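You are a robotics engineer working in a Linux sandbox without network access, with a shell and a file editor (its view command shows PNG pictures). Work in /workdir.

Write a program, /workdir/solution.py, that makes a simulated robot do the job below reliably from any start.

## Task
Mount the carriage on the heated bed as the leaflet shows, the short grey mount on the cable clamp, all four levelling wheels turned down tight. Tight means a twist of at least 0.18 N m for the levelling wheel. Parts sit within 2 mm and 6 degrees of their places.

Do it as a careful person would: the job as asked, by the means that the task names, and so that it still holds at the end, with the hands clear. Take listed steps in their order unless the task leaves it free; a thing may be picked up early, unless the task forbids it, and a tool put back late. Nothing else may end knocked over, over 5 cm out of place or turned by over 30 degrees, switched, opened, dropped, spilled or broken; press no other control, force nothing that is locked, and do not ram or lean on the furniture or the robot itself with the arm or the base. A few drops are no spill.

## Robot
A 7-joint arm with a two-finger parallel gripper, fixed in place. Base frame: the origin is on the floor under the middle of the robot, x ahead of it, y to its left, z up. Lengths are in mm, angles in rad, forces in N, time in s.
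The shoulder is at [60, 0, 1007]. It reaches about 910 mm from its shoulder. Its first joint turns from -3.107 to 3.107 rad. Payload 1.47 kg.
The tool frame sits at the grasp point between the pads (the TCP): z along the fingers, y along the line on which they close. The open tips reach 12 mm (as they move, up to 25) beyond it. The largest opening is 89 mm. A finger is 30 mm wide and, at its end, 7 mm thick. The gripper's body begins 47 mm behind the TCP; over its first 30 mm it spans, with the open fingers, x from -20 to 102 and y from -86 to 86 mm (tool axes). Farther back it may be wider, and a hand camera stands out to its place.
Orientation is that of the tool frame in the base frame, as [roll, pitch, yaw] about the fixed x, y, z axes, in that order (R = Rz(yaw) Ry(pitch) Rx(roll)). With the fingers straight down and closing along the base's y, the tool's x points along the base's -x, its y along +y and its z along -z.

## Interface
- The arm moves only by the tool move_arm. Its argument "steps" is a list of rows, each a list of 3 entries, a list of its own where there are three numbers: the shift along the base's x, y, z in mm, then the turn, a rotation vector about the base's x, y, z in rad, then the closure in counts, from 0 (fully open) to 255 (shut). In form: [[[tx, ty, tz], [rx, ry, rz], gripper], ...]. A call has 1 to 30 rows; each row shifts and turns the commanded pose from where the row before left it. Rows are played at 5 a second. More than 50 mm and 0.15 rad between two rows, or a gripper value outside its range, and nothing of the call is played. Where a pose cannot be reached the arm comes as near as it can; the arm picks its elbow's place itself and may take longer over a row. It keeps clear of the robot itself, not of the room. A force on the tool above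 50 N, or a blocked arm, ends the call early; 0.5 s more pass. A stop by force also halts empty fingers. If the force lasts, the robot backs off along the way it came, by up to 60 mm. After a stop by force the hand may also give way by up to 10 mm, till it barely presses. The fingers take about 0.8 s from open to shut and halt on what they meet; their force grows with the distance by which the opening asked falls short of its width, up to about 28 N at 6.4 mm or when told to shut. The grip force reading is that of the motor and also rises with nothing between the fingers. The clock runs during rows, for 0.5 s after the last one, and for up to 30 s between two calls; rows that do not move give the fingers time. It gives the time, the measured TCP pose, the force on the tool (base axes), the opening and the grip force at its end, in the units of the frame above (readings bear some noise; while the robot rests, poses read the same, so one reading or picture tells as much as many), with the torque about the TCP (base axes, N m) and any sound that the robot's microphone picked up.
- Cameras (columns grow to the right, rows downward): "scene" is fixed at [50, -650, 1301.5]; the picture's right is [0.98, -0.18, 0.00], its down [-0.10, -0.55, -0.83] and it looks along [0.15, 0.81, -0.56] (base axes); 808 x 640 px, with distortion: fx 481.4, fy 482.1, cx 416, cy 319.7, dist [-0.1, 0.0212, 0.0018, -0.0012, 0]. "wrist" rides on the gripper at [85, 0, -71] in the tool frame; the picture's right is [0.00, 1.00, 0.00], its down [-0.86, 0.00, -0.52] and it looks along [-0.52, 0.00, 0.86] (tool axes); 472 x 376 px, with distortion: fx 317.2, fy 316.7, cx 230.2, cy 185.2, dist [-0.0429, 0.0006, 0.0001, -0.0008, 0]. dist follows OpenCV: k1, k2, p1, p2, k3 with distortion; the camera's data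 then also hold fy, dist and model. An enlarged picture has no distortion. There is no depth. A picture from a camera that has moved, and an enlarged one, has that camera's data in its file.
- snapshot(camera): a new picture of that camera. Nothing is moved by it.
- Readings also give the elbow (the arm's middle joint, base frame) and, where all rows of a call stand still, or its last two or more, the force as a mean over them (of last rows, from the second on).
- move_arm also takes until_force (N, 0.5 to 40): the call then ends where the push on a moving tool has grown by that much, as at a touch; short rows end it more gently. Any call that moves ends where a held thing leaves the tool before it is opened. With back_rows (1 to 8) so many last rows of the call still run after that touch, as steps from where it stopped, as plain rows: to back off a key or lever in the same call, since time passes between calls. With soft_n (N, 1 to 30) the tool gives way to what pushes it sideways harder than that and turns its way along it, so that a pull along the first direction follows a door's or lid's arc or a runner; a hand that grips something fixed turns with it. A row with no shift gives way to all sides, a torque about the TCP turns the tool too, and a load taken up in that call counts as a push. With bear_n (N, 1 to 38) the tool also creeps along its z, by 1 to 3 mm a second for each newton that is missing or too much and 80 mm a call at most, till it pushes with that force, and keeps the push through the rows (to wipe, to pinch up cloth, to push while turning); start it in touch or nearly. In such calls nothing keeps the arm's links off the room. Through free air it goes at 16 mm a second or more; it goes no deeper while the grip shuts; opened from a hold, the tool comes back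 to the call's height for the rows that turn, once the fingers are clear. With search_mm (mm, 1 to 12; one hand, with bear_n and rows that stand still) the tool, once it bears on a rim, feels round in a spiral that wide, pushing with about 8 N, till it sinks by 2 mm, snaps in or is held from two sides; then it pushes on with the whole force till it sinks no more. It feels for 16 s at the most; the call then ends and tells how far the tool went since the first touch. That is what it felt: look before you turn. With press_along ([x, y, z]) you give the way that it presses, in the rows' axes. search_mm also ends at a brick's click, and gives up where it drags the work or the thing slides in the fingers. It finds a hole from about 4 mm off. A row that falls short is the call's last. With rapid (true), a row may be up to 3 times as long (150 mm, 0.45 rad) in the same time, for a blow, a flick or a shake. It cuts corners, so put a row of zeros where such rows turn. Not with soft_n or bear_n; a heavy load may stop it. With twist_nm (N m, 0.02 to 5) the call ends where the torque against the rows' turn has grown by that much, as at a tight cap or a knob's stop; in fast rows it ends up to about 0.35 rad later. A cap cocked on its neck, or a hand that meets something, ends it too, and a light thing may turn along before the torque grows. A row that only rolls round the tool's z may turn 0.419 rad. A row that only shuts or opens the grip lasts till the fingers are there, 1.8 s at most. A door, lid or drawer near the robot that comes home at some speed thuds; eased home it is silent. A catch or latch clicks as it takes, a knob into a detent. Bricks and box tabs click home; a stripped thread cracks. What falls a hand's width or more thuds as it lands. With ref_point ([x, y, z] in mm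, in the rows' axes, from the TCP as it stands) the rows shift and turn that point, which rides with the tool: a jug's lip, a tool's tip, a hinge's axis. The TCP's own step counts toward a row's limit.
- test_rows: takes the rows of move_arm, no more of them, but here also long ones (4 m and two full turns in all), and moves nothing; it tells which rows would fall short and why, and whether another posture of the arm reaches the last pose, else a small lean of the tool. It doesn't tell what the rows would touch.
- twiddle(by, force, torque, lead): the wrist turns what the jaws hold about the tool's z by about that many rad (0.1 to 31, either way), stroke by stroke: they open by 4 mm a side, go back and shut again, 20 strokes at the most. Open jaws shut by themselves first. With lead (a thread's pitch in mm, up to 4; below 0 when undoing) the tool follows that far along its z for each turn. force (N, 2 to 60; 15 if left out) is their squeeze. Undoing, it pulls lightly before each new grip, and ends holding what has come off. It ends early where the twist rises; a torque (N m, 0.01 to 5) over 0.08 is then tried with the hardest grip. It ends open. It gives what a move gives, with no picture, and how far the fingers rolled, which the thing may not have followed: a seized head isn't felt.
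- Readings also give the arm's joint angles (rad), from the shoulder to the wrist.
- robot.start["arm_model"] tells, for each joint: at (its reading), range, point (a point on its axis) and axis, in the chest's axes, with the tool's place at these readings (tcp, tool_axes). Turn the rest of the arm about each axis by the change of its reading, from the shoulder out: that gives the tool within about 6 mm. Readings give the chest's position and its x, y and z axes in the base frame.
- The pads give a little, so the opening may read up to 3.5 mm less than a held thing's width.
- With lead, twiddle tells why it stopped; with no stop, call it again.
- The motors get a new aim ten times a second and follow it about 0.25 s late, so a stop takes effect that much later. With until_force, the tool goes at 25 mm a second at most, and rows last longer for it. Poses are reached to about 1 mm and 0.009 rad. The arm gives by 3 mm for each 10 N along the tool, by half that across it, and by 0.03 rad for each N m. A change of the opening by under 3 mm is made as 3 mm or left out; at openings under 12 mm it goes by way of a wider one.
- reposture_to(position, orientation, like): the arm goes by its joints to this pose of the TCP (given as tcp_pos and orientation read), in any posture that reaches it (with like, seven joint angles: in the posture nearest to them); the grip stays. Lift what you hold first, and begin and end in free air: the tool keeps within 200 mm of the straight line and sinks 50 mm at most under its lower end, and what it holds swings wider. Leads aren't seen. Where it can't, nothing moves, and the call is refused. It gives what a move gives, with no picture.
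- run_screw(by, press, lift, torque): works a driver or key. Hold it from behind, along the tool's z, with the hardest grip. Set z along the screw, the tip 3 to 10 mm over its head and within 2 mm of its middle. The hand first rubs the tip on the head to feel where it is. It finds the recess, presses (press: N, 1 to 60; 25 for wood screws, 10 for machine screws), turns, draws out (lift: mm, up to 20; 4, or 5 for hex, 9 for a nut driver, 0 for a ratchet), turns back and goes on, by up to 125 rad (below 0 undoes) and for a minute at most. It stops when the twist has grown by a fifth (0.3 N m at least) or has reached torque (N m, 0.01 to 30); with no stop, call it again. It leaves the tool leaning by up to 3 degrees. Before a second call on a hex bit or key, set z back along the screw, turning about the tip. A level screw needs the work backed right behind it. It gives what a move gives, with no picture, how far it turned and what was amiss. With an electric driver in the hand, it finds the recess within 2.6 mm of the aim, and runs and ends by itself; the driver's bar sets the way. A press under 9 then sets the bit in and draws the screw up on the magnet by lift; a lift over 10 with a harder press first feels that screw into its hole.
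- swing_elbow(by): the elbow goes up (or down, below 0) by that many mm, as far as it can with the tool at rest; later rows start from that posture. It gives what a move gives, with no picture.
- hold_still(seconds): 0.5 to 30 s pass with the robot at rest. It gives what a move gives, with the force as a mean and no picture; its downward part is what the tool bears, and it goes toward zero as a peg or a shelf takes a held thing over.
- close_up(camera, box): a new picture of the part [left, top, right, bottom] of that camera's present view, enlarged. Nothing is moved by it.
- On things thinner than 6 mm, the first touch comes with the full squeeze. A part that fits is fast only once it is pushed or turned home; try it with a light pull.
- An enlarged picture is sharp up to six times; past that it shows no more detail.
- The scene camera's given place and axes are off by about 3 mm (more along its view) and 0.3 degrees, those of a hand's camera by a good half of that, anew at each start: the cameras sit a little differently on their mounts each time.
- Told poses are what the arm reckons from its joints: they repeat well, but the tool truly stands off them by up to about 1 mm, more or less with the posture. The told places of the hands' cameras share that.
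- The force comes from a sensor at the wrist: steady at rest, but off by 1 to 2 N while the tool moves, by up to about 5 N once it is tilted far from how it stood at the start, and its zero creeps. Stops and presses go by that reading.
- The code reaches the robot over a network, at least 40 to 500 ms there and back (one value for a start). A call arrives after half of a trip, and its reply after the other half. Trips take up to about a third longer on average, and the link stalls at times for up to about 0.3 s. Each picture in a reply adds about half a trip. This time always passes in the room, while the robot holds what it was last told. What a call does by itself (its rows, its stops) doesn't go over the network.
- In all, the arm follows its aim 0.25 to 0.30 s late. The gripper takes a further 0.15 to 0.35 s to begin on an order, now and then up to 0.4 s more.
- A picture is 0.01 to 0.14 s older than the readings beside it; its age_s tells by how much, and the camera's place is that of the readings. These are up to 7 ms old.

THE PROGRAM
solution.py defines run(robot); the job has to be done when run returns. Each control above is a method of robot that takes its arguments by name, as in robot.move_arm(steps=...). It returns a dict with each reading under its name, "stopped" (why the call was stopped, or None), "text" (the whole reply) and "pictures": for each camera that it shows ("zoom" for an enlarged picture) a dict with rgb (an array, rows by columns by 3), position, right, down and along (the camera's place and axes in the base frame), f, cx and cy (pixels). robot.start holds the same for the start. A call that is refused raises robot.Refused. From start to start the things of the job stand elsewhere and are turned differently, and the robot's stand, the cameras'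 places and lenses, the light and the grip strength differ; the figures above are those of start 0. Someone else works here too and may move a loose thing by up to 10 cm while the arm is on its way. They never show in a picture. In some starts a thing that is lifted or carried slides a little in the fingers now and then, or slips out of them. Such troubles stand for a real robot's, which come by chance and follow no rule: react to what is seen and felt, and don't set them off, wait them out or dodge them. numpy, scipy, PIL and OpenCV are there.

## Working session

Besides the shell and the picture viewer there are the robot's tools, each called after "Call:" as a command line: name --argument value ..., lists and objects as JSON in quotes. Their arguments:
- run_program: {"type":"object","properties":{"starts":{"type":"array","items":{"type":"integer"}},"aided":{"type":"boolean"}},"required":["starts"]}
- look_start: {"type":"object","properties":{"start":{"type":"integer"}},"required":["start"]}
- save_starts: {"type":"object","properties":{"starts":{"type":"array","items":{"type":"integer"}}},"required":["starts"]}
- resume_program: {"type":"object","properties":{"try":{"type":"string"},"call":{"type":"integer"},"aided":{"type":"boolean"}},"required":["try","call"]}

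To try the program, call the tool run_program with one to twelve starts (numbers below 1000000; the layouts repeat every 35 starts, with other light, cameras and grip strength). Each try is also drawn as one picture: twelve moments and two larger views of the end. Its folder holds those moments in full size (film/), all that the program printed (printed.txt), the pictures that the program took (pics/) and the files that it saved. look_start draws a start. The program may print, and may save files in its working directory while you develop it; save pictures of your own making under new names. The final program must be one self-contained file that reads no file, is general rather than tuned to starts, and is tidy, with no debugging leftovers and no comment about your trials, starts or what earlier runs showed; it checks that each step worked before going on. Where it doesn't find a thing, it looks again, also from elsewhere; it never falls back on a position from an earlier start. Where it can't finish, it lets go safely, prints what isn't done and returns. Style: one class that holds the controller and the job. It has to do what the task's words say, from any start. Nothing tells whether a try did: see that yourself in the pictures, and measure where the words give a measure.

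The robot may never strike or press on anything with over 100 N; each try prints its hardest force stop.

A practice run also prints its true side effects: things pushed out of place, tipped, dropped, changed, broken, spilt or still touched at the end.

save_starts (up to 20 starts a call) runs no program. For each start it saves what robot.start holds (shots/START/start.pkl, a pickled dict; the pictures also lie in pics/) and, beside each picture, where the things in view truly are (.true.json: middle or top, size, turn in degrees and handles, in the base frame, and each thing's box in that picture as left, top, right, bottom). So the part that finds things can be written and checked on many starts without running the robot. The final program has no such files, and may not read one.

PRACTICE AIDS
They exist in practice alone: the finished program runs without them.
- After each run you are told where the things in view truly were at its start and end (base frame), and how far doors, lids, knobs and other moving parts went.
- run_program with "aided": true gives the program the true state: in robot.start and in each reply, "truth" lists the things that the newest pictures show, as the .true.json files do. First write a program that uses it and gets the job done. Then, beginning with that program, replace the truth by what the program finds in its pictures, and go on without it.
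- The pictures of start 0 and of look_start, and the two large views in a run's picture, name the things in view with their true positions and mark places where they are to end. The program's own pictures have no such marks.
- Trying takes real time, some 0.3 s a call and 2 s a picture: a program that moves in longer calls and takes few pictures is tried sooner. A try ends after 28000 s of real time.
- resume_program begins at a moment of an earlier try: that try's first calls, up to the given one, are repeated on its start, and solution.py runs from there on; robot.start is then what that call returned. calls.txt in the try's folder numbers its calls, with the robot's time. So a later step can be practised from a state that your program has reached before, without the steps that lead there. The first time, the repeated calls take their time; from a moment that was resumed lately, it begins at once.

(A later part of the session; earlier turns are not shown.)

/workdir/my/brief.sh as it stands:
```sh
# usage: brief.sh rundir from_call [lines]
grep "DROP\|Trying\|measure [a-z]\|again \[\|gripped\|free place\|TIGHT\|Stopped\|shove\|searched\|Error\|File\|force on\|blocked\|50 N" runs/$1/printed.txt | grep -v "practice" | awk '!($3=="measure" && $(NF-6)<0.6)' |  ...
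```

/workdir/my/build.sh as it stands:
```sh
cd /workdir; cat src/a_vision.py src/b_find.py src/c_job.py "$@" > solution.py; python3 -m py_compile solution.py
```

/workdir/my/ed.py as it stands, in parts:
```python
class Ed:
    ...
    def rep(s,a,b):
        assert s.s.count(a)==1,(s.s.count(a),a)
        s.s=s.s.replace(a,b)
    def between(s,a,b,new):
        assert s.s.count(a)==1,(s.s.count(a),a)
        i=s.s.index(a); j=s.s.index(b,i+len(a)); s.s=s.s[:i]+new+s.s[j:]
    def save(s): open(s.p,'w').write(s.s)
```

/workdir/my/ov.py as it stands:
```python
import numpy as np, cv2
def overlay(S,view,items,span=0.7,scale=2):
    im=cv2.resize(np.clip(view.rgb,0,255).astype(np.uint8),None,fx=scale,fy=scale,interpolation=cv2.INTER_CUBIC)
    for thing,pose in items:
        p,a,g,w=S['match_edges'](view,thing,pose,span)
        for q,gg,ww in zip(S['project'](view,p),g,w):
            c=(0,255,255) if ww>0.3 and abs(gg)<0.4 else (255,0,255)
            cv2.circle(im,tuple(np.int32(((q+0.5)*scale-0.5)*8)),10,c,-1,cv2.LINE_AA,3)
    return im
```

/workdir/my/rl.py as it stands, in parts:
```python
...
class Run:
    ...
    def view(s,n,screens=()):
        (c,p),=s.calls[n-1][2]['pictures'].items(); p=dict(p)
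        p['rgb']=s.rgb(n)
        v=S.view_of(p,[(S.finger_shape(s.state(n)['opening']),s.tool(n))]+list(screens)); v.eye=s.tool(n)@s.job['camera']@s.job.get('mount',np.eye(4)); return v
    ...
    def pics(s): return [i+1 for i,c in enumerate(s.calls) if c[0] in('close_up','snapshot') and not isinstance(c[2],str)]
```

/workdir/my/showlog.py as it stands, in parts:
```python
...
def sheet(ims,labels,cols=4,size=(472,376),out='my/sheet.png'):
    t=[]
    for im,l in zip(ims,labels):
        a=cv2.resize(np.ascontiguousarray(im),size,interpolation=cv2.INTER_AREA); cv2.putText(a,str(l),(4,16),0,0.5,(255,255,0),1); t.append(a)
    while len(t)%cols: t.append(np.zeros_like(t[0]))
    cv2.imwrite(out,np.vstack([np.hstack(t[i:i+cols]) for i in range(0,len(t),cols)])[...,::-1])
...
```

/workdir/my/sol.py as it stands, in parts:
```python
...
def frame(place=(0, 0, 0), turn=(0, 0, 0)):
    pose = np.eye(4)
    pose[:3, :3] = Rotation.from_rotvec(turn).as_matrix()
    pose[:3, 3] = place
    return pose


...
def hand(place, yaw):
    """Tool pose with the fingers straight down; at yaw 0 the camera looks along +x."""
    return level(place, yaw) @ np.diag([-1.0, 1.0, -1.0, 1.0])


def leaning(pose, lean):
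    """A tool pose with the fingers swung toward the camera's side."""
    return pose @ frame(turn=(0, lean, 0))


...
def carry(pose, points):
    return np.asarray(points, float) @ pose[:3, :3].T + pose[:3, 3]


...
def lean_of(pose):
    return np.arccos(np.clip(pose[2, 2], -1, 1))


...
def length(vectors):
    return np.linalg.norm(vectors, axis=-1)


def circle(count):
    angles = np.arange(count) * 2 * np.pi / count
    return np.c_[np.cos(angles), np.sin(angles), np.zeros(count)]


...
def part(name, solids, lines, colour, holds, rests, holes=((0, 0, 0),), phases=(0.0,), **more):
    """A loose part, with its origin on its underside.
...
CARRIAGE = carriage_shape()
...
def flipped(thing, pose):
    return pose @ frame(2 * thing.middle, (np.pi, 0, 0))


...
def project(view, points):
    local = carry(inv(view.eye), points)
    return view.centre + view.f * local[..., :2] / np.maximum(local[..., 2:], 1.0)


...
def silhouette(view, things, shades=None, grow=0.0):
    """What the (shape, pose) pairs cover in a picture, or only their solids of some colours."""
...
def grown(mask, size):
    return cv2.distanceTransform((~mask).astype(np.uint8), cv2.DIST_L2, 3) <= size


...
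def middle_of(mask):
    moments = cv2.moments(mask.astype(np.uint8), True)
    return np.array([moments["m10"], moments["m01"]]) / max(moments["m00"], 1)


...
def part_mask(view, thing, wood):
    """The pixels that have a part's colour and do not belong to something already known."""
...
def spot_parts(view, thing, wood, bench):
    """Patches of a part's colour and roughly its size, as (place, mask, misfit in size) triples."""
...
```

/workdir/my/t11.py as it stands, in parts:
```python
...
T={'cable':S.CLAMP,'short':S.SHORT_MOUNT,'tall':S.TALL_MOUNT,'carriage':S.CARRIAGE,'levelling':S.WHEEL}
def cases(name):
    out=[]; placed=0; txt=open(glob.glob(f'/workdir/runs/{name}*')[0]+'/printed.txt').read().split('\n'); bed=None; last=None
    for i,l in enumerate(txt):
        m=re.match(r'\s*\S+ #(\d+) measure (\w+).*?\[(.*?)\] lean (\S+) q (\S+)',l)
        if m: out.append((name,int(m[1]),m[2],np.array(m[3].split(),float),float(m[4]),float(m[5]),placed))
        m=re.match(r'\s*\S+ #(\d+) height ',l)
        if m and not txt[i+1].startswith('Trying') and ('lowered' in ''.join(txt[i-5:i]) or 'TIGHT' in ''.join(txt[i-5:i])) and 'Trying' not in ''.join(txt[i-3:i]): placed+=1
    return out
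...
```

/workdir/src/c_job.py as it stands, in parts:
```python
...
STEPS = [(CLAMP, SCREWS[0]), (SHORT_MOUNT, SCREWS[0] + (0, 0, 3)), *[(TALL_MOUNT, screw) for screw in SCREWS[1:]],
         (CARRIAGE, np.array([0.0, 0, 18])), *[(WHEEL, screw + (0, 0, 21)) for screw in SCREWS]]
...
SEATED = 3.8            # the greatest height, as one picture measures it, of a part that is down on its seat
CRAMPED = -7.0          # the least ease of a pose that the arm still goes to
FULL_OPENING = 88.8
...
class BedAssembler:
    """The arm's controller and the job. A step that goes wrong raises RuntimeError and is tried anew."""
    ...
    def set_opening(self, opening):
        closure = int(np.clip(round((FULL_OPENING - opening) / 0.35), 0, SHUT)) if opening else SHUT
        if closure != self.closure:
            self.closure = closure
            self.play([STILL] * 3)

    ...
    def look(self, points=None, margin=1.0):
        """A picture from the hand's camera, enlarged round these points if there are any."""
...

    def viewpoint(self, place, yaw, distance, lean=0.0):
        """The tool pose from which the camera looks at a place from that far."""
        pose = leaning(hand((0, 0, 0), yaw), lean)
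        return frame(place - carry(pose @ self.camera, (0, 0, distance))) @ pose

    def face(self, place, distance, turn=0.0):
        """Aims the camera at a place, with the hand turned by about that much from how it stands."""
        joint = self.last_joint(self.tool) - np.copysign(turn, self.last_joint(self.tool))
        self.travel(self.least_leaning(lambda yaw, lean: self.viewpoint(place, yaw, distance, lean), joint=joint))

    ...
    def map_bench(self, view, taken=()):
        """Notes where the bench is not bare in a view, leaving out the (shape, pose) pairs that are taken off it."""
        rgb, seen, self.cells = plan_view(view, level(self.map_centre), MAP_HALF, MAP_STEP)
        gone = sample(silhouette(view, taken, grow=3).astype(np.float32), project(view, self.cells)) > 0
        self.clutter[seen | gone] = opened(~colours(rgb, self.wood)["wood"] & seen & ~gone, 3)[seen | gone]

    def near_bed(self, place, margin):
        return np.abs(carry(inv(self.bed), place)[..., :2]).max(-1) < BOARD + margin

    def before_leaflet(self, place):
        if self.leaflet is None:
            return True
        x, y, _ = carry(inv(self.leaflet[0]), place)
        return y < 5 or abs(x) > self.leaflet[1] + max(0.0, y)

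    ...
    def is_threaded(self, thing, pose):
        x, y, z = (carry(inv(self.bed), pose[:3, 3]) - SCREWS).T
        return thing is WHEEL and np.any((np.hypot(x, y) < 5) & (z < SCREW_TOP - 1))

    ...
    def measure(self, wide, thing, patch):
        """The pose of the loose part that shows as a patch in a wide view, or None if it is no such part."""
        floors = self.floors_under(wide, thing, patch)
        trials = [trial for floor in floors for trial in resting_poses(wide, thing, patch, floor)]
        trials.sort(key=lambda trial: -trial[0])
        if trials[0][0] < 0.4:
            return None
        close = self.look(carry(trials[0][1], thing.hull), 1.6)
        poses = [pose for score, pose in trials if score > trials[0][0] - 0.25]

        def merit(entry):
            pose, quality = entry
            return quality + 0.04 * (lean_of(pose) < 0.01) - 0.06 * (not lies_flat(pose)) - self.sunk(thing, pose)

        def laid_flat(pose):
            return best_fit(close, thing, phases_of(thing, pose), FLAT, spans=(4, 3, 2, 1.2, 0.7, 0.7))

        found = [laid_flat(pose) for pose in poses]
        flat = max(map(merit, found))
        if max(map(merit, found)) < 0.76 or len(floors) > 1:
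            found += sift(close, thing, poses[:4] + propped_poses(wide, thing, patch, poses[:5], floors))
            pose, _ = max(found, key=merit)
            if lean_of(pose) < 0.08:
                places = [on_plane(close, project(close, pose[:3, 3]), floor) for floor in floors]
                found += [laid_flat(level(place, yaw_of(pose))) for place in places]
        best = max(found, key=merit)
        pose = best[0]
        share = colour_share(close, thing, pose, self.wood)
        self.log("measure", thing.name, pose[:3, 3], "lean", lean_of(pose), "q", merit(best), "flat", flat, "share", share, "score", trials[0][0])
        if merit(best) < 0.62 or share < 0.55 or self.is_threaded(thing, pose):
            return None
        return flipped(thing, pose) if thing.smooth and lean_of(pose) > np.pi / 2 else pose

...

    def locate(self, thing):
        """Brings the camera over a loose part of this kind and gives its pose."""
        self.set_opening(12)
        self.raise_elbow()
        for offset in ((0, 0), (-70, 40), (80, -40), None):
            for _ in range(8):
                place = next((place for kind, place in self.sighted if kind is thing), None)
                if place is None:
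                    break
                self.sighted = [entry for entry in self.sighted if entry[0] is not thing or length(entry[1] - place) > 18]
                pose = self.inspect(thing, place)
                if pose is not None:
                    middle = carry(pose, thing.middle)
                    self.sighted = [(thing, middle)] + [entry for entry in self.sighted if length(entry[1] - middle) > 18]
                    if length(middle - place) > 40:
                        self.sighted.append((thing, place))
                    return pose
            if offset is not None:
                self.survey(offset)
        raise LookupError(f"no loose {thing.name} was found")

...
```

```bash
cd /workdir/my && cat show.py; grep survey ../runs/019_start8/printed.txt | cut -c1-1200; python3 show.py 019_start8:88,89,100,122 019_start19:53,54,56,57
```

```text
from rl import *
# usage: show.py run:n,n run:n ...
ims=[];ls=[]
for a in sys.argv[1:]:
    name,ns=a.split(':'); r=Run(name)
    for n in map(int,ns.split(',')): ims.append(r.rgb(n)); ls.append(f'{name[-8:]} {n}')
sheet(ims,ls,cols=min(4,len(ims)),size=(354,282),out='/workdir/my/sheet.png')
  18.1 #13 survey [(0.92, 'level', 324, 499), (0.92, 'level', 513, 195), (0.91, 'level', 320, 349), (0.91, 'tall ', 430, 219), (0.89, 'level', 345, 655), (0.88, 'tall ', 431, 553), (0.87, 'tall ', 570, 532), (0.86, 'level', 320, 237), (0.85, 'tall ', 570, 531), (0.84, 'tall ', 572, 531), (0.81, 'short', 598, 366), (0.8, 'tall ', 333, 505), (0.77, 'cable', 538, 120), (0.72, 'carri', 668, 307), (0.58, 'level', 342, 659), (0.52, 'short', 703, 388), (0.28, 'tall ', 341, 656), (0.24, 'short', 492, 474), (0.24, 'short', 510, 482), (0.17, 'carri', 775, 112), (0.12, 'short', 434, 371), (0.12, 'level', 572, 533), (0.05, 'short', 869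, 106), (0.05, 'short', 705, 368), (-0.01, 'level', 333, 505), (-0.05, 'short', 509, 489), (-0.07, 'tall ', 319, 238), (-0.07, 'short', 504, 476), (-0.12, 'short', 465, 315), (-0.13, 'short', 721, 144), (-0.16, 'tall ', 323, 498), (-0.18, 'short', 514, 486), (-0.2, 'carri', 731, 12), (-0.24, 'tall ', 344, 654), (-0.24, 'tall ', 512, 195), (-0.25, 'short', 427, 374), (-0.28, 'tall ', 319, 349), (-0.3, 'short', 458, 344), (-0.3, 'short', 390, 391), (-0.34, 'short', 443, 356), (-0.38, 'short', 471, 312), (-0.61, 'short', 514, 491), (-0.66, 'short', 397, 437)]
```

View /workdir/my/sheet.png

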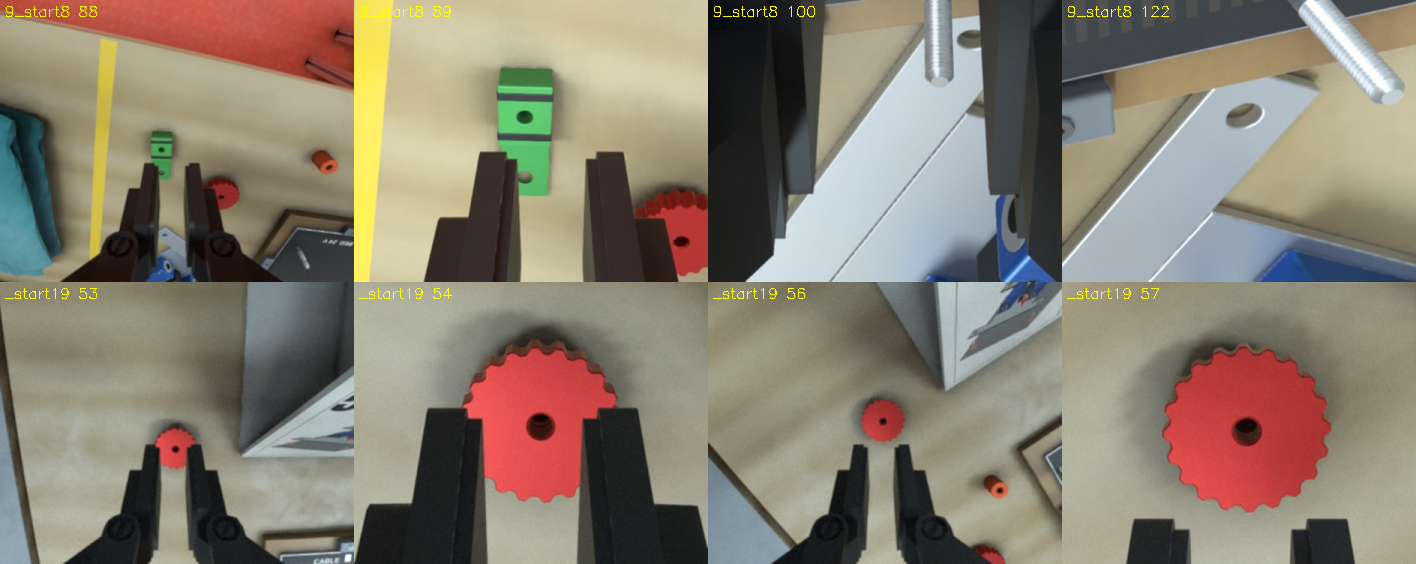

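```bash
cd /workdir/my && cat > t14.py <<'E'
from rl import *
r=Run('019_start8'); bed=r.job['bed']; ims=[]; ls=[]
for n in [n for n in r.pics() if 5<n<=13]:
    v=r.view(n,[(S.BED,bed)]); m=S.part_mask(v,S.SHORT_MOUNT,r.job['wood'])
    px=S.project(v,[505,698,747]); print(n,px,[ (p.round().tolist(),round(f,2)) for p,_,f in S.spot_parts(v,S.SHORT_MOUNT,r.job['wood'],bed[2,3]-14)])
    im=np.uint8(v.rgb); o=im.copy(); o[m]=(255,0,255); cv2.circle(o,tuple(np.int32(px).tolist()),14,(0,255,0)); ims+= [im,o]; ls+=[str(n)]*2
sheet(ims[2:6],ls[2:6],cols=2,size=(708,564),out='sheet.png')
E
python3 t14.py
```

```text
7 [616.29 143.4 ] [([859.0, 239.0, 748.0], np.float64(0.44)), ([701.0, 364.0, 748.0], np.float64(0.79)), ([507.0, 481.0, 748.0], np.float64(0.06)), ([456.0, 343.0, 748.0], np.float64(0.61)), ([462.0, 316.0, 748.0], np.float64(0.41)), ([425.0, 374.0, 748.0], np.float64(0.55)), ([387.0, 391.0, 748.0], np.float64(0.64))]
9 [565.9   54.18] [([905.0, 403.0, 748.0], np.float64(1.58)), ([915.0, 171.0, 748.0], np.float64(1.41)), ([864.0, 109.0, 748.0], np.float64(0.45)), ([718.0, 146.0, 748.0], np.float64(0.68)), ([507.0, 489.0, 748.0], np.float64(0.36)), ([502.0, 476.0, 748.0], np.float64(0.38))]
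11 [268.05 210.29] [([544.0, 620.0, 748.0], np.float64(1.02)), ([698.0, 389.0, 748.0], np.float64(0.49)), ([531.0, 468.0, 748.0], np.float64(0.89)), ([510.0, 485.0, 748.0], np.float64(0.5)), ([595.0, 367.0, 748.0], np.float64(0.17)), ([489.0, 474.0, 748.0], np.float64(0.05)), ([395.0, 437.0, 748.0], np.float64(0.96)), ([440.0, 356.0, 748.0], np.float64(0.64))]
13 [253.71 302.02] [([629.0, 735.0, 748.0], np.float64(0.94)), ([513.0, 487.0, 748.0], np.float64(0.78)), ([430.0, 371.0, 748.0], np.float64(0.17)), ([467.0, 313.0, 748.0], np.float64(0.67))]
```

View /workdir/my/sheet.png

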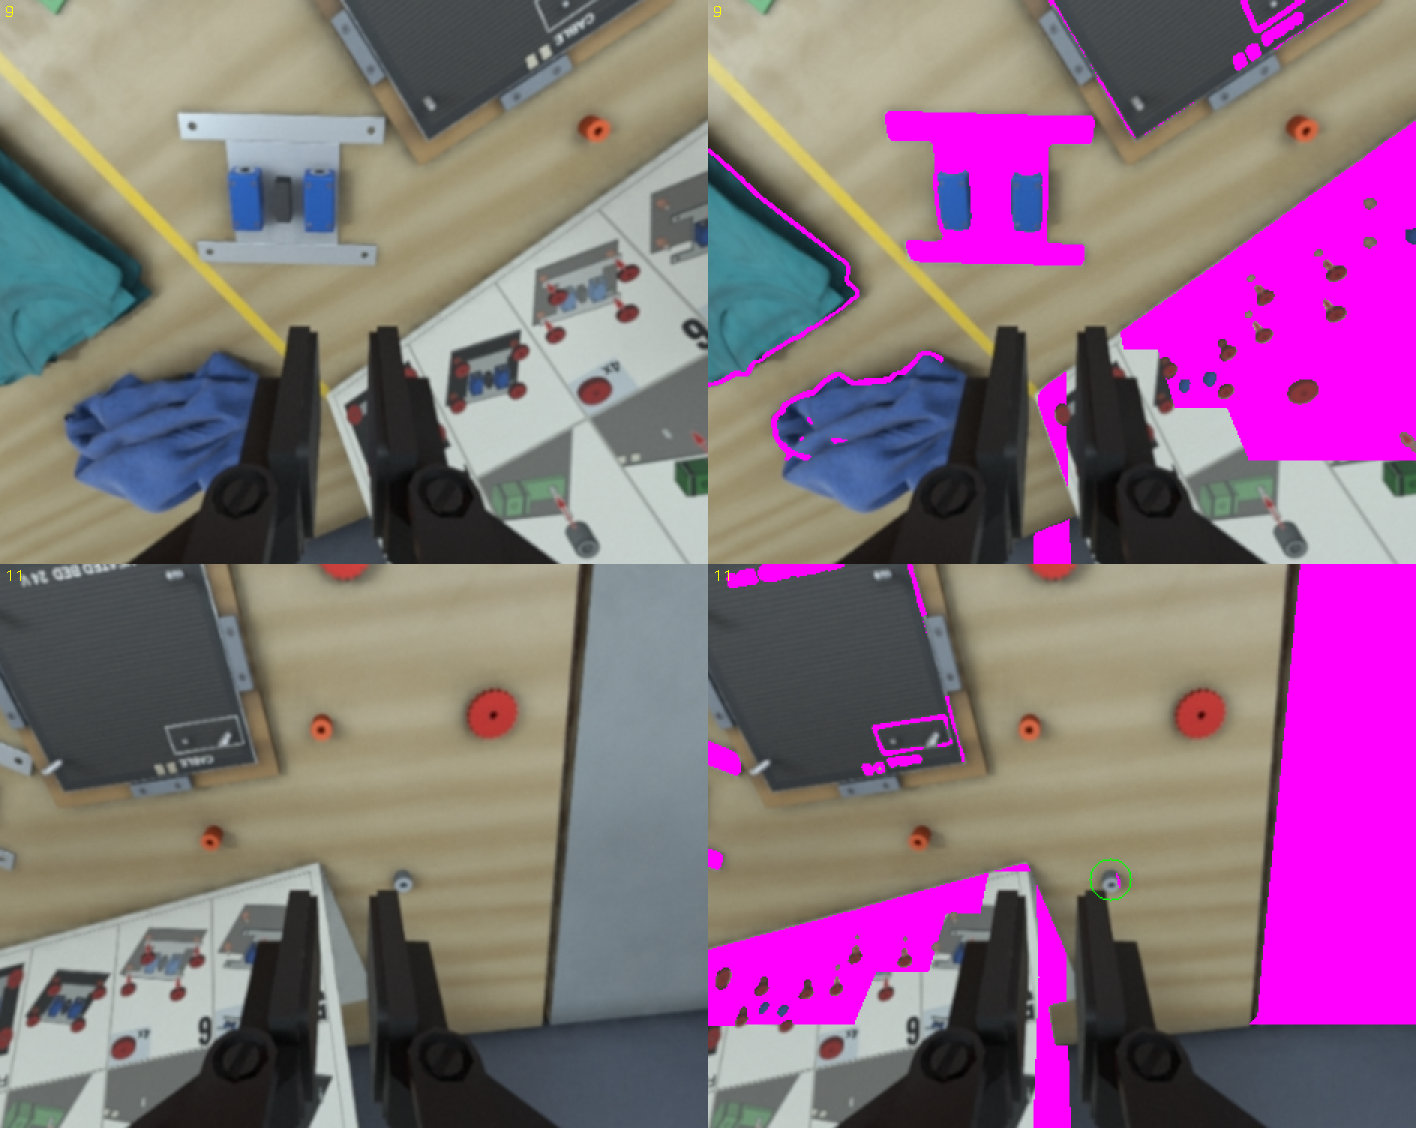

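```bash
cd /workdir/my && cat > t15.py <<'E'
from rl import *
from t11 import cases,T
from multiprocessing import Pool
import os
def one(c):
    name,n,kind,xyz,lean,q,placed=c; r=Run(name); thing=T[kind]
    job=S.BedAssembler.__new__(S.BedAssembler); job.bed=r.job['bed']; job.wood=r.job['wood']; job.placed=[(t,S.frame(p)) for t,p in S.STEPS[:min(placed,1)]]
    w=n
    while r.calls[w-1][0]!='snapshot': w-=1
    wide=r.view(w,job.assembly); close=r.view(n,job.assembly)
    job.look=lambda *a:close; logs=[]; job.log=lambda *a:logs.append(a); halo=[]
    cs=S.colour_share
    def spy(view,thing,pose,wood):
        inner=S.silhouette(view,[(thing,pose)],grow=1.5); ring=S.silhouette(view,[(thing,pose)],grow=4)&~inner
        halo.append(S.part_mask(view,thing,wood)[ring].mean()); return cs(view,thing,pose,wood)
    S.colour_share=spy
    spots=S.spot_parts(wide,thing,job.wood,job.bench)
    if not spots: return f'{name} {n} {kind} no spot'
    tgt=S.project(wide,xyz); spot=min(spots,key=lambda s:S.length(S.middle_of(s[1])-tgt))
    p=job.measure(wide,thing,spot[1]); S.colour_share=cs
    a=logs[-1] if logs else None
    return f'{name[1:]} {n} was {xyz.round()} {lean} q{q} -> '+(f'{a[2].round()} {a[4]:.2f} q{a[6]:.2f} flat{a[8]:.2f} sh{a[10]:.2f} sc{a[12]:.2f} halo {halo[0]:.2f}' if a else '-')+f' {"OK" if p is not None else "no"}'
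cs=[]
for d in sorted(glob.glob('/workdir/runs/01[5-9]*')):
    cs+=[c for c in cases(d.split('/')[-1]) if c[2]=='short']
with Pool(os.cpu_count()) as p:
    for l in p.imap(one,cs):
        if ' OK' in l or 'q0.5' in l.split('->')[-1]: print(l,flush=True)
E
time python3 t15.py
```

```text
15_start1 64 was [554. 515. 740.] 0.0 q0.8 -> [554. 515. 740.] 0.00 q0.84 flat0.84 sh0.97 sc0.91 halo 0.00 OK
15_start11 64 was [554. 515. 740.] 0.0 q0.8 -> [554. 515. 740.] 0.00 q0.84 flat0.84 sh0.97 sc0.91 halo 0.00 OK
15_start13 70 was [691. 161. 740.] 0.0 q0.85 -> [691. 161. 740.] 0.00 q0.89 flat0.89 sh0.97 sc0.90 halo 0.00 OK
15_start20 68 was [372. 245. 741.] 0.0 q0.85 -> [372. 245. 741.] 0.00 q0.89 flat0.89 sh0.98 sc0.93 halo 0.00 OK
15_start5 66 was [410. 488. 741.] 0.0 q0.86 -> [410. 488. 741.] 0.00 q0.90 flat0.90 sh0.97 sc0.91 halo 0.00 OK
15_start8 111 was [595. 370. 748.] 1.57 q0.3 -> [612. 374. 751.] 0.96 q0.64 flat0.46 sh0.91 sc0.65 halo 0.17 OK
15_start8 128 was [611. 296. 748.] 1.57 q0.09 -> [622. 288. 744.] 0.88 q0.67 flat0.08 sh1.00 sc0.70 halo 0.27 OK
15_start8 151 was [684. 354. 748.] 1.57 q0.31 -> [701. 357. 762.] 1.47 q0.53 flat0.40 sh1.00 sc0.67 halo 0.19 no
15_start8 152 was [609. 372. 748.] 1.57 q0.31 -> [602. 374. 763.] 2.15 q0.64 flat0.44 sh0.92 sc0.66 halo 0.17 OK
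15_start8 184 was [505. 698. 740.] 0.0 q0.74 -> [505. 698. 740.] 0.00 q0.78 flat0.78 sh0.92 sc0.87 halo 0.00 OK
15_start8 199 was [311. 578. 740.] 0.0 q0.9 -> [311. 578. 740.] 0.00 q0.94 flat0.94 sh0.98 sc0.90 halo 0.00 OK
16_start2 86 was [381. 474. 740.] 0.0 q0.88 -> [381. 474. 740.] 0.00 q0.91 flat0.91 sh0.97 sc0.90 halo 0.00 OK
16_start2 102 was [412. 453. 740.] 0.0 q0.88 -> [412. 453. 740.] 0.00 q0.92 flat0.92 sh0.97 sc0.91 halo 0.00 OK
16_start3 82 was [356. 264. 740.] 0.0 q0.82 -> [356. 264. 740.] 0.00 q0.86 flat0.86 sh0.98 sc0.94 halo 0.00 OK
16_start3 99 was [394. 187. 740.] 0.0 q0.88 -> [394. 187. 740.] 0.00 q0.92 flat0.92 sh0.97 sc0.89 halo 0.00 OK
16_start3 117 was [350. 194. 748.] 1.57 q0.63 -> [365. 192. 753.] 1.63 q0.68 flat0.62 sh0.91 sc0.47 halo 0.00 OK
16_start3 148 was [353. 181. 748.] 1.57 q0.83 -> [353. 181. 748.] 1.57 q0.83 flat0.83 sh0.97 sc0.93 halo 0.00 OK
16_start3 165 was [359. 434. 740.] 0.0 q0.83 -> [359. 433. 740.] 0.00 q0.87 flat0.87 sh0.98 sc0.92 halo 0.00 OK
16_start4 99 was [292. 507. 741.] 0.0 q0.83 -> [292. 507. 741.] 0.00 q0.87 flat0.87 sh0.97 sc0.88 halo 0.00 OK
16_start4 119 was [325. 483. 741.] 0.0 q0.82 -> [325. 483. 741.] 0.00 q0.86 flat0.86 sh0.98 sc0.94 halo 0.00 OK
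17_start10 98 was [646. 388. 740.] 0.0 q0.87 -> [646. 388. 740.] 0.00 q0.87 flat0.87 sh0.97 sc0.89 halo 0.00 OK
17_start10 120 was [620. 379. 740.] 0.0 q0.84 -> [620. 379. 740.] 0.00 q0.84 flat0.84 sh0.97 sc0.83 halo 0.00 OK
17_start6 87 was [466. 240. 740.] 0.0 q0.92 -> [466. 240. 740.] 0.00 q0.91 flat0.91 sh0.97 sc0.86 halo 0.00 OK
17_start6 104 was [449. 229. 748.] 1.57 q0.92 -> [461. 219. 748.] 1.57 q0.93 flat0.93 sh0.97 sc0.91 halo 0.00 OK
17_start6 116 was [503. 217. 748.] 1.57 q0.94 -> [503. 217. 748.] 1.57 q0.94 flat0.94 sh0.97 sc0.91 halo 0.00 OK
17_start6 134 was [522. 197. 740.] 0.0 q0.94 -> [522. 197. 740.] 0.00 q0.94 flat0.94 sh0.97 sc0.89 halo 0.00 OK
17_start6 159 was [430. 419. 754.] 0.0 q0.81 -> [430. 419. 754.] 0.00 q0.81 flat0.81 sh1.00 sc0.80 halo 0.26 OK
17_start9 147 was [678. 338. 740.] 0.0 q0.87 -> [678. 338. 740.] 0.00 q0.87 flat0.87 sh0.97 sc0.89 halo 0.00 OK
17_start9 165 was [660. 343. 740.] 0.0 q0.82 -> [660. 343. 740.] 0.00 q0.82 flat0.82 sh0.98 sc0.93 halo 0.00 OK
18_start12 65 was [458. 367. 741.] 0.0 q0.92 -> [458. 367. 741.] 0.00 q0.92 flat0.92 sh0.97 sc0.93 halo 0.00 OK
18_start14 62 was [348. 340. 741.] 0.0 q0.87 -> [348. 340. 741.] 0.00 q0.87 flat0.87 sh0.97 sc0.92 halo 0.00 OK
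18_start14 71 was [316. 263. 741.] 0.0 q0.9 -> [316. 263. 741.] 0.00 q0.90 flat0.90 sh0.97 sc0.88 halo 0.00 OK
18_start15 61 was [623. 325. 754.] 1.57 q0.68 -> [622. 324. 756.] 1.57 q0.67 flat0.54 sh0.93 sc0.62 halo 0.00 OK
18_start15 74 was [620. 341. 740.] 0.0 q0.84 -> [620. 341. 740.] 0.00 q0.84 flat0.84 sh0.97 sc0.91 halo 0.00 OK
18_start16 74 was [171. 378. 741.] 0.0 q0.88 -> [171. 378. 741.] 0.00 q0.88 flat0.88 sh0.97 sc0.86 halo 0.00 OK
18_start18 65 was [308. 351. 740.] 0.0 q0.94 -> [308. 351. 740.] 0.00 q0.94 flat0.94 sh0.98 sc0.80 halo 0.05 OK
18_start19 65 was [361. 464. 740.] 0.0 q0.85 -> [361. 464. 740.] 0.00 q0.85 flat0.85 sh0.97 sc0.92 halo 0.00 OK
18_start21 67 was [500. 451. 740.] 0.0 q0.88 -> [500. 451. 740.] 0.00 q0.88 flat0.88 sh0.97 sc0.91 halo 0.00 OK
18_start22 61 was [475. 453. 741.] 0.0 q0.92 -> [475. 453. 741.] 0.00 q0.92 flat0.92 sh0.97 sc0.85 halo 0.00 OK
19_start19 96 was [361. 464. 740.] 0.0 q0.91 -> [361. 464. 740.] 0.00 q0.91 flat0.91 sh0.98 sc0.90 halo 0.00 OK
19_start19 105 was [370. 459. 740.] 0.0 q0.9 -> [370. 459. 740.] 0.00 q0.90 flat0.90 sh0.97 sc0.90 halo 0.00 OK
19_start8 100 was [596. 364. 763.] 2.18 q0.66 -> [596. 364. 763.] 2.18 q0.66 flat0.15 sh1.00 sc0.61 halo 0.32 OK
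19_start8 121 was [502. 485. 755.] 0.0 q0.53 -> [502. 485. 755.] 0.00 q0.53 flat0.53 sh1.00 sc0.42 halo 0.12 no
19_start8 122 was [597. 366. 754.] 2.39 q0.64 -> [597. 366. 754.] 2.39 q0.64 flat0.26 sh0.79 sc0.56 halo 0.29 OK
real	1m24.068s
user	2m43.856s
sys	0m1.873s
```

```bash
cd /workdir && grep -H " measure " runs/01[789]*/printed.txt | sed 's/runs.//; s/.printed.txt://; s/levelling //' | awk '{q=$(NF-6); if (q>=0.55 && q<0.79) print}' | sed 's/  */ /g' | cut -c1-140; sh my/brief.sh 018_start15 55 14; grep -c "Trying" runs/018*/printed.txt; grep -h Trying runs/018*/printed.txt | sort | uniq -c
```

```text
017_start10 658.6 #360 measure carriage [648.26 131.04 747.52] lean 0.08 q 0.76 flat 0.33 share 0.76 score 0.76
017_start10 690.0 #375 measure carriage [648.45 113.75 746.81] lean 0.07 q 0.73 flat 0.54 share 0.76 score 0.78
017_start10 724.7 #391 measure carriage [647.11 114.53 747.1 ] lean 0.07 q 0.74 flat 0.5 share 0.76 score 0.78
017_start10 755.8 #406 measure carriage [648.38 114.05 747. ] lean 0.07 q 0.74 flat 0.55 share 0.76 score 0.79
017_start10 788.9 #422 measure carriage [649.53 114.41 747.02] lean 0.07 q 0.74 flat 0.54 share 0.76 score 0.78
017_start10 823.5 #438 measure carriage [648.05 113.59 746.94] lean 0.07 q 0.72 flat 0.51 share 0.76 score 0.78
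017_start10 856.7 #453 measure carriage [648.21 113.54 746.92] lean 0.07 q 0.75 flat 0.53 share 0.75 score 0.79
017_start10 892.2 #470 measure carriage [648.08 114.56 747.05] lean 0.07 q 0.74 flat 0.52 share 0.75 score 0.78
017_start10 925.0 #485 measure carriage [648.94 113.94 747.05] lean 0.07 q 0.73 flat 0.53 share 0.76 score 0.78
017_start10 957.6 #500 measure carriage [648.6 114.51 747.08] lean 0.07 q 0.74 flat 0.53 share 0.76 score 0.78
017_start10 989.0 #515 measure carriage [648.28 113.22 747.2 ] lean 0.07 q 0.74 flat 0.53 share 0.76 score 0.79
017_start101021.7 #531 measure carriage [648.54 114.18 747.21] lean 0.07 q 0.74 flat 0.53 share 0.76 score 0.78
017_start101056.0 #547 measure carriage [648.26 113.31 747.04] lean 0.07 q 0.74 flat 0.53 share 0.76 score 0.8
017_start101089.6 #562 measure carriage [648.51 113.95 746.93] lean 0.07 q 0.74 flat 0.53 share 0.76 score 0.79
017_start101120.9 #577 measure carriage [648.33 113.32 747.14] lean 0.07 q 0.74 flat 0.52 share 0.76 score 0.8
017_start101156.0 #594 measure carriage [648.21 114.15 747.18] lean 0.07 q 0.74 flat 0.52 share 0.76 score 0.78
017_start101188.3 #610 measure carriage [648.96 113.81 747.23] lean 0.07 q 0.74 flat 0.53 share 0.76 score 0.79
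017_start101221.0 #625 measure carriage [648.09 112.89 747. ] lean 0.07 q 0.74 flat 0.54 share 0.77 score 0.78
017_start101254.6 #640 measure carriage [648.65 113.56 747.54] lean 0.07 q 0.74 flat 0.51 share 0.76 score 0.78
017_start101287.4 #656 measure carriage [648.61 114.69 747.09] lean 0.07 q 0.74 flat 0.54 share 0.76 score 0.79
017_start101319.1 #671 measure carriage [647.5 113.89 747. ] lean 0.07 q 0.73 flat 0.52 share 0.76 score 0.78
017_start101351.0 #686 measure carriage [648.18 113.72 747.37] lean 0.07 q 0.75 flat 0.53 share 0.76 score 0.78
017_start101384.5 #702 measure carriage [647.98 113.45 747.1 ] lean 0.07 q 0.74 flat 0.53 share 0.76 score 0.79
017_start101422.1 #720 measure carriage [649. 114.35 747.02] lean 0.07 q 0.73 flat 0.47 share 0.76 score 0.78
017_start101453.4 #735 measure carriage [647.88 114.05 747.23] lean 0.07 q 0.74 flat 0.51 share 0.75 score 0.79
017_start101487.3 #752 measure carriage [648.35 113.34 746.84] lean 0.07 q 0.74 flat 0.53 share 0.76 score 0.78
017_start101521.2 #768 measure carriage [649.24 113.57 746.79] lean 0.07 q 0.74 flat 0.56 share 0.76 score 0.79
017_start101556.0 #784 measure carriage [648.02 114.35 747.23] lean 0.07 q 0.73 flat 0.52 share 0.76 score 0.78
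017_start101588.1 #799 measure carriage [648.09 113.64 746.94] lean 0.07 q 0.73 flat 0.53 share 0.76 score 0.78
017_start101621.2 #814 measure carriage [648.56 113.87 747.15] lean 0.07 q 0.74 flat 0.52 share 0.76 score 0.78
017_start101653.6 #829 measure carriage [647.3 113.35 746.96] lean 0.07 q 0.73 flat 0.53 share 0.76 score 0.8
017_start101691.5 #847 measure carriage [648.29 113.69 746.86] lean 0.07 q 0.74 flat 0.55 share 0.76 score 0.79
017_start101724.4 #862 measure carriage [647.87 115.04 747.06] lean 0.07 q 0.72 flat 0.52 share 0.76 score 0.79
017_start101756.8 #877 measure carriage [647.77 113.31 746.57] lean 0.07 q 0.74 flat 0.55 share 0.76 score 0.79
017_start101791.6 #894 measure carriage [648.21 113.84 747.17] lean 0.07 q 0.74 flat 0.53 share 0.76 score 0.78
017_start101824.6 #910 measure carriage [648.01 113.64 747.15] lean 0.07 q 0.73 flat 0.52 share 0.76 score 0.79
017_start101856.9 #925 measure carriage [648.28 113.74 747.31] lean 0.07 q 0.74 flat 0.53 share 0.75 score 0.78
017_start101889.4 #940 measure carriage [648.15 115.61 747.15] lean 0.07 q 0.74 flat 0.53 share 0.76 score 0.79
017_start101922.5 #955 measure carriage [648.77 113.71 747.28] lean 0.07 q 0.74 flat 0.52 share 0.76 score 0.79
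017_start101959.5 #972 measure carriage [648.79 113.71 746.94] lean 0.07 q 0.74 flat 0.55 share 0.76 score 0.79
017_start101992.5 #987 measure carriage [648.7 113.99 747.07] lean 0.07 q 0.74 flat 0.54 share 0.76 score 0.79
017_start102025.2 #1002 measure carriage [648.37 112.78 747.04] lean 0.07 q 0.74 flat 0.53 share 0.76 score 0.79
017_start102057.0 #1017 measure carriage [648.85 113.66 747.13] lean 0.07 q 0.74 flat 0.54 share 0.76 score 0.79
017_start102091.8 #1033 measure carriage [648.04 113.68 747.04] lean 0.07 q 0.74 flat 0.53 share 0.76 score 0.79
017_start102124.4 #1048 measure carriage [648.74 113.36 747.09] lean 0.07 q 0.74 flat 0.54 share 0.76 score 0.79
017_start102156.0 #1063 measure carriage [648.29 113.72 747.08] lean 0.07 q 0.73 flat 0.48 share 0.76 score 0.78
017_start102187.3 #1078 measure carriage [648.93 113.74 747.04] lean 0.07 q 0.74 flat 0.53 share 0.76 score 0.78
017_start102223.3 #1095 measure carriage [648.28 113.65 747. ] lean 0.07 q 0.74 flat 0.54 share 0.76 score 0.79
017_start102254.3 #1110 measure carriage [648.13 113.83 747.2 ] lean 0.07 q 0.73 flat 0.51 share 0.76 score 0.78
017_start102287.3 #1125 measure carriage [648.62 114.3 747.39] lean 0.07 q 0.73 flat 0.52 share 0.76 score 0.78
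017_start102321.7 #1141 measure carriage [648.01 114.47 747.09] lean 0.07 q 0.74 flat 0.53 share 0.76 score 0.78
017_start102353.3 #1156 measure carriage [649.27 113.33 747. ] lean 0.07 q 0.73 flat 0.53 share 0.76 score 0.78
017_start102386.8 #1171 measure carriage [647.98 114.06 747.47] lean 0.07 q 0.73 flat 0.51 share 0.76 score 0.78
017_start102420.1 #1186 measure carriage [647.81 114.25 747.07] lean 0.07 q 0.74 flat 0.53 share 0.76 score 0.78
017_start102453.7 #1202 measure carriage [648.79 113.64 747.13] lean 0.07 q 0.73 flat 0.53 share 0.76 score 0.78
017_start102490.7 #1220 measure carriage [648.44 114.05 746.99] lean 0.07 q 0.74 flat 0.51 share 0.76 score 0.78
017_start102524.9 #1236 measure carriage [648.33 113.26 747.38] lean 0.07 q 0.74 flat 0.51 share 0.76 score 0.78
017_start102557.5 #1251 measure carriage [647.62 114.27 747.19] lean 0.07 q 0.73 flat 0.52 share 0.76 score 0.78
017_start102588.2 #1266 measure carriage [648.27 113.63 747.16] lean 0.07 q 0.74 flat 0.52 share 0.75 score 0.77
017_start102619.0 #1281 measure carriage [648.65 114.11 747.17] lean 0.07 q 0.73 flat 0.48 share 0.76 score 0.78
017_start102651.2 #1296 measure carriage [648.89 113.43 747.11] lean 0.07 q 0.74 flat 0.52 share 0.75 score 0.78
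017_start102683.4 #1311 measure carriage [648.09 113.59 747.26] lean 0.07 q 0.74 flat 0.52 share 0.76 score 0.78
017_start102717.4 #1327 measure carriage [648.02 113.79 746.99] lean 0.07 q 0.73 flat 0.54 share 0.76 score 0.78
017_start6 501.9 #316 measure carriage [679.66 329.11 739.79] lean 0.0 q 0.78 flat 0.78 share 0.75 score 0.77
017_start6 530.8 #334 measure carriage [468.34 374.17 771.49] lean 0.18 q 0.7 flat 0.56 share 0.75 score 0.72
017_start61194.7 #716 measure wheel [331.49 537.41 740.18] lean 0.0 q 0.77 flat 0.77 share 1.0 score 0.63
017_start61281.6 #773 measure wheel [357.44 379.85 775.16] lean 0.0 q 0.6 flat 0.6 share 1.0 score 0.65
017_start61759.1 #1020 measure wheel [227.83 445.21 757.33] lean 1.57 q 0.74 flat 0.74 share 1.0 score 0.78
017_start9 644.9 #344 measure tall mount [231.05 343.45 747.54] lean 1.57 q 0.63 flat 0.63 share 0.82 score 0.61
017_start9 698.6 #367 measure tall mount [310.19 440.21 747.53] lean 1.57 q 0.56 flat 0.56 share 0.84 score 0.6
018_start12 437.2 #269 measure wheel [492.34 529.38 740.76] lean 0.0 q 0.77 flat 0.77 share 1.0 score 0.69
018_start14 435.2 #266 measure wheel [328.43 463.22 740.58] lean 0.0 q 0.77 flat 0.77 share 1.0 score 0.69
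018_start15 76.4 #61 measure short mount [622.92 325.09 754.26] lean 1.57 q 0.68 flat 0.55 share 0.94 score 0.62
018_start15 250.3 #167 measure carriage [523.73 84.23 739.37] lean 0.0 q 0.75 flat 0.75 share 0.69 score 0.72
018_start19 244.8 #152 measure carriage [732.81 153.83 740.36] lean 0.0 q 0.7 flat 0.7 share 0.43 score 0.44
018_start19 295.1 #171 measure carriage [732.59 153.51 740.22] lean 0.0 q 0.75 flat 0.75 share 0.73 score 0.77
018_start19 400.1 #233 measure wheel [611.37 587.22 740.4 ] lean 0.0 q 0.78 flat 0.78 share 1.0 score 0.65
018_start19 428.0 #251 measure wheel [611.24 587.14 740.41] lean 0.0 q 0.78 flat 0.78 share 1.0 score 0.65
018_start19 455.6 #269 measure wheel [611.07 587.38 740.42] lean 0.0 q 0.78 flat 0.78 share 1.0 score 0.64
019_start8 141.3 #89 measure cable clamp [537.52 122.58 762.48] lean 1.59 q 0.75 flat 0.69 share 0.83 score 0.57
019_start8 165.3 #100 measure short mount [596.01 363.59 763.09] lean 2.18 q 0.66 flat 0.15 share 1.0 score 0.61
019_start8 216.2 #122 measure short mount [596.93 365.8 753.9 ] lean 2.39 q 0.64 flat 0.26 share 0.79 score 0.56
 #61 measure short mount [622.92 325.09 754.26] lean 1.57 q 0.68 flat 0.55
 #65 again [ 1.21 -2.05 0.01] 0.08 lean 1.0 16.0 cost 1.0 room 5.6 8.44
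Trying again: the short mount is no longer where it was
 #74 measure short mount [619.73 340.87 739.97] lean 0.0 q 0.84 flat 0.84
 #78 again [ 0.12 -0.68 0.05] 0.76 lean 0.0 16.0 cost 0.0 room 15.3 16.68
 #82 gripped 14.4 short -1.17
 #97 measure tall mount [189.53 419.76 739.97] lean 0.0 q 0.87 flat 0.87
 #100 again [ 0.39 -0.32 0.07] 0.86 lean 0.0 16.0 cost 0.0 room 8.43 20.0
 #103 gripped 15.2 short 0.2
 #121 measure tall mount [368.42 552.79 739.96] lean 0.0 q 0.83 flat 0.83
 #124 again [ 0.51 -0.04 0.05] 0.85 lean 0.0 16.0 cost 0.0 room 20.0 20.0
 #128 gripped 14.8 short -0.08
 #142 measure tall mount [311.93 203.94 739.97] lean 0.0 q 0.88 flat 0.88
 #145 again [0.56 0.25 0.07] 0.83 lean 0.0 16.0 cost 0.0 room 8.52 20.0
runs/018_start12/printed.txt:0
runs/018_start14/printed.txt:1
runs/018_start15/printed.txt:1
runs/018_start16/printed.txt:3
runs/018_start18/printed.txt:0
runs/018_start19/printed.txt:10
runs/018_start21/printed.txt:2
runs/018_start22/printed.txt:1
     10 Trying again: the arm fell short of its goal
      1 Trying again: the cable clamp is no longer where it was
      1 Trying again: the carriage slipped out of the fingers
      1 Trying again: the levelling wheel is no longer where it was
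      1 Trying again: the levelling wheel slipped out of the fingers
      2 Trying again: the short mount is no longer where it was
      1 Trying again: the tall mount is no longer where it was
      1 Trying again: the tall mount slipped out of the fingers
```

```bash
cd /workdir/my && cat > e3.py <<'E'
from ed import Ed
e=Ed('c_job.py')
e.rep('''    def viewpoint(self, place, yaw, distance, lean=0.0):
        """The tool pose from which the camera looks at a place from that far."""
        pose = leaning(hand((0, 0, 0), yaw), lean)
        return frame(place - carry(pose @ self.camera, (0, 0, distance))) @ pose
''','''    def viewpoint(self, place, yaw, distance, lean=0.0, above=0.0):
        """The tool pose from which the camera sees a place from that far, that much above the picture's middle."""
        pose = leaning(hand((0, 0, 0), yaw), lean)
        return frame(place - carry(pose @ self.camera, (0, -above, distance))) @ pose
''')
e.rep("self.viewpoint(place, yaw, distance, lean), joint=joint))","self.viewpoint(place, yaw, distance, lean, 22), joint=joint))")
e.rep('''        """The pose of the loose part that shows as a patch in a wide view, or None if it is no such part."""''',
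'''        """The pose of the loose part that shows as a patch in a wide view, and how sure that is."""''')
e.rep("""        if trials[0][0] < 0.4:
            return None
""","""        if trials[0][0] < 0.4:
            return None, 0.0
""")
e.rep("if max(map(merit, found)) < 0.76 or len(floors) > 1:","if max(map(merit, found)) < SURE or len(floors) > 1:")
e.between("        if merit(best) < 0.62 or share","    def locate(",'''        if share < 0.55 or self.is_threaded(thing, pose):
            return None, 0.0
        return flipped(thing, pose) if thing.smooth and lean_of(pose) > np.pi / 2 else pose, merit(best)

    def inspect(self, thing, place):
        """Looks for a loose part at a place, from further sides while in doubt; gives its pose or None."""
        self.set_opening(FULL_OPENING if thing is CARRIAGE else 12)
        found = [(0.7 if thing.colour == "grey" else 0.62, None, None)]
        for turn in (0.0, 2.0, 1.2):
            self.face(place, 270 if thing is CARRIAGE else 210, turn)
            wide = self.look()
            blind = silhouette(wide, wide.screens[:1]) | np.pad(np.zeros(wide.size[::-1] - 2, bool), 1, constant_values=1)
            spots = [spot for spot in spot_parts(wide, thing, self.wood, self.bench) if self.before_leaflet(spot[0])]
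            for spot, patch, _ in sorted(spots, key=lambda spot: length(spot[0] - place) + 60 * spot[2])[:3]:
                pose, merit = self.measure(wide, thing, patch)
                covered = (grown(patch, 3) & blind).any()
                found.append((merit - 0.1 * covered + 0.06 * (thing is CARRIAGE), pose, wide))
                if merit > 0.55 or not turn and (covered or self.near_bed(spot, 30)):
                    place = spot
                    break
            else:
                break
            if found[-1][0] > SURE:
                break
        _, pose, wide = max(found, key=lambda entry: entry[0])
        if pose is not None:
            self.map_bench(wide, [(thing, pose)])
        return pose

''')
e.rep("""CRAMPED =""","""SURE = 0.76             # the merit of a fit that needs no second look
CRAMPED =""")
e.save()
E
python3 e3.py; cd .. && sh my/build.sh && cp solution.py my/sol.py && sed -i 's/^SEED = .*/SEED = 2/' src/drop.py && sh my/build.sh src/dev.py src/drop.py
```

```text
(no output)
```

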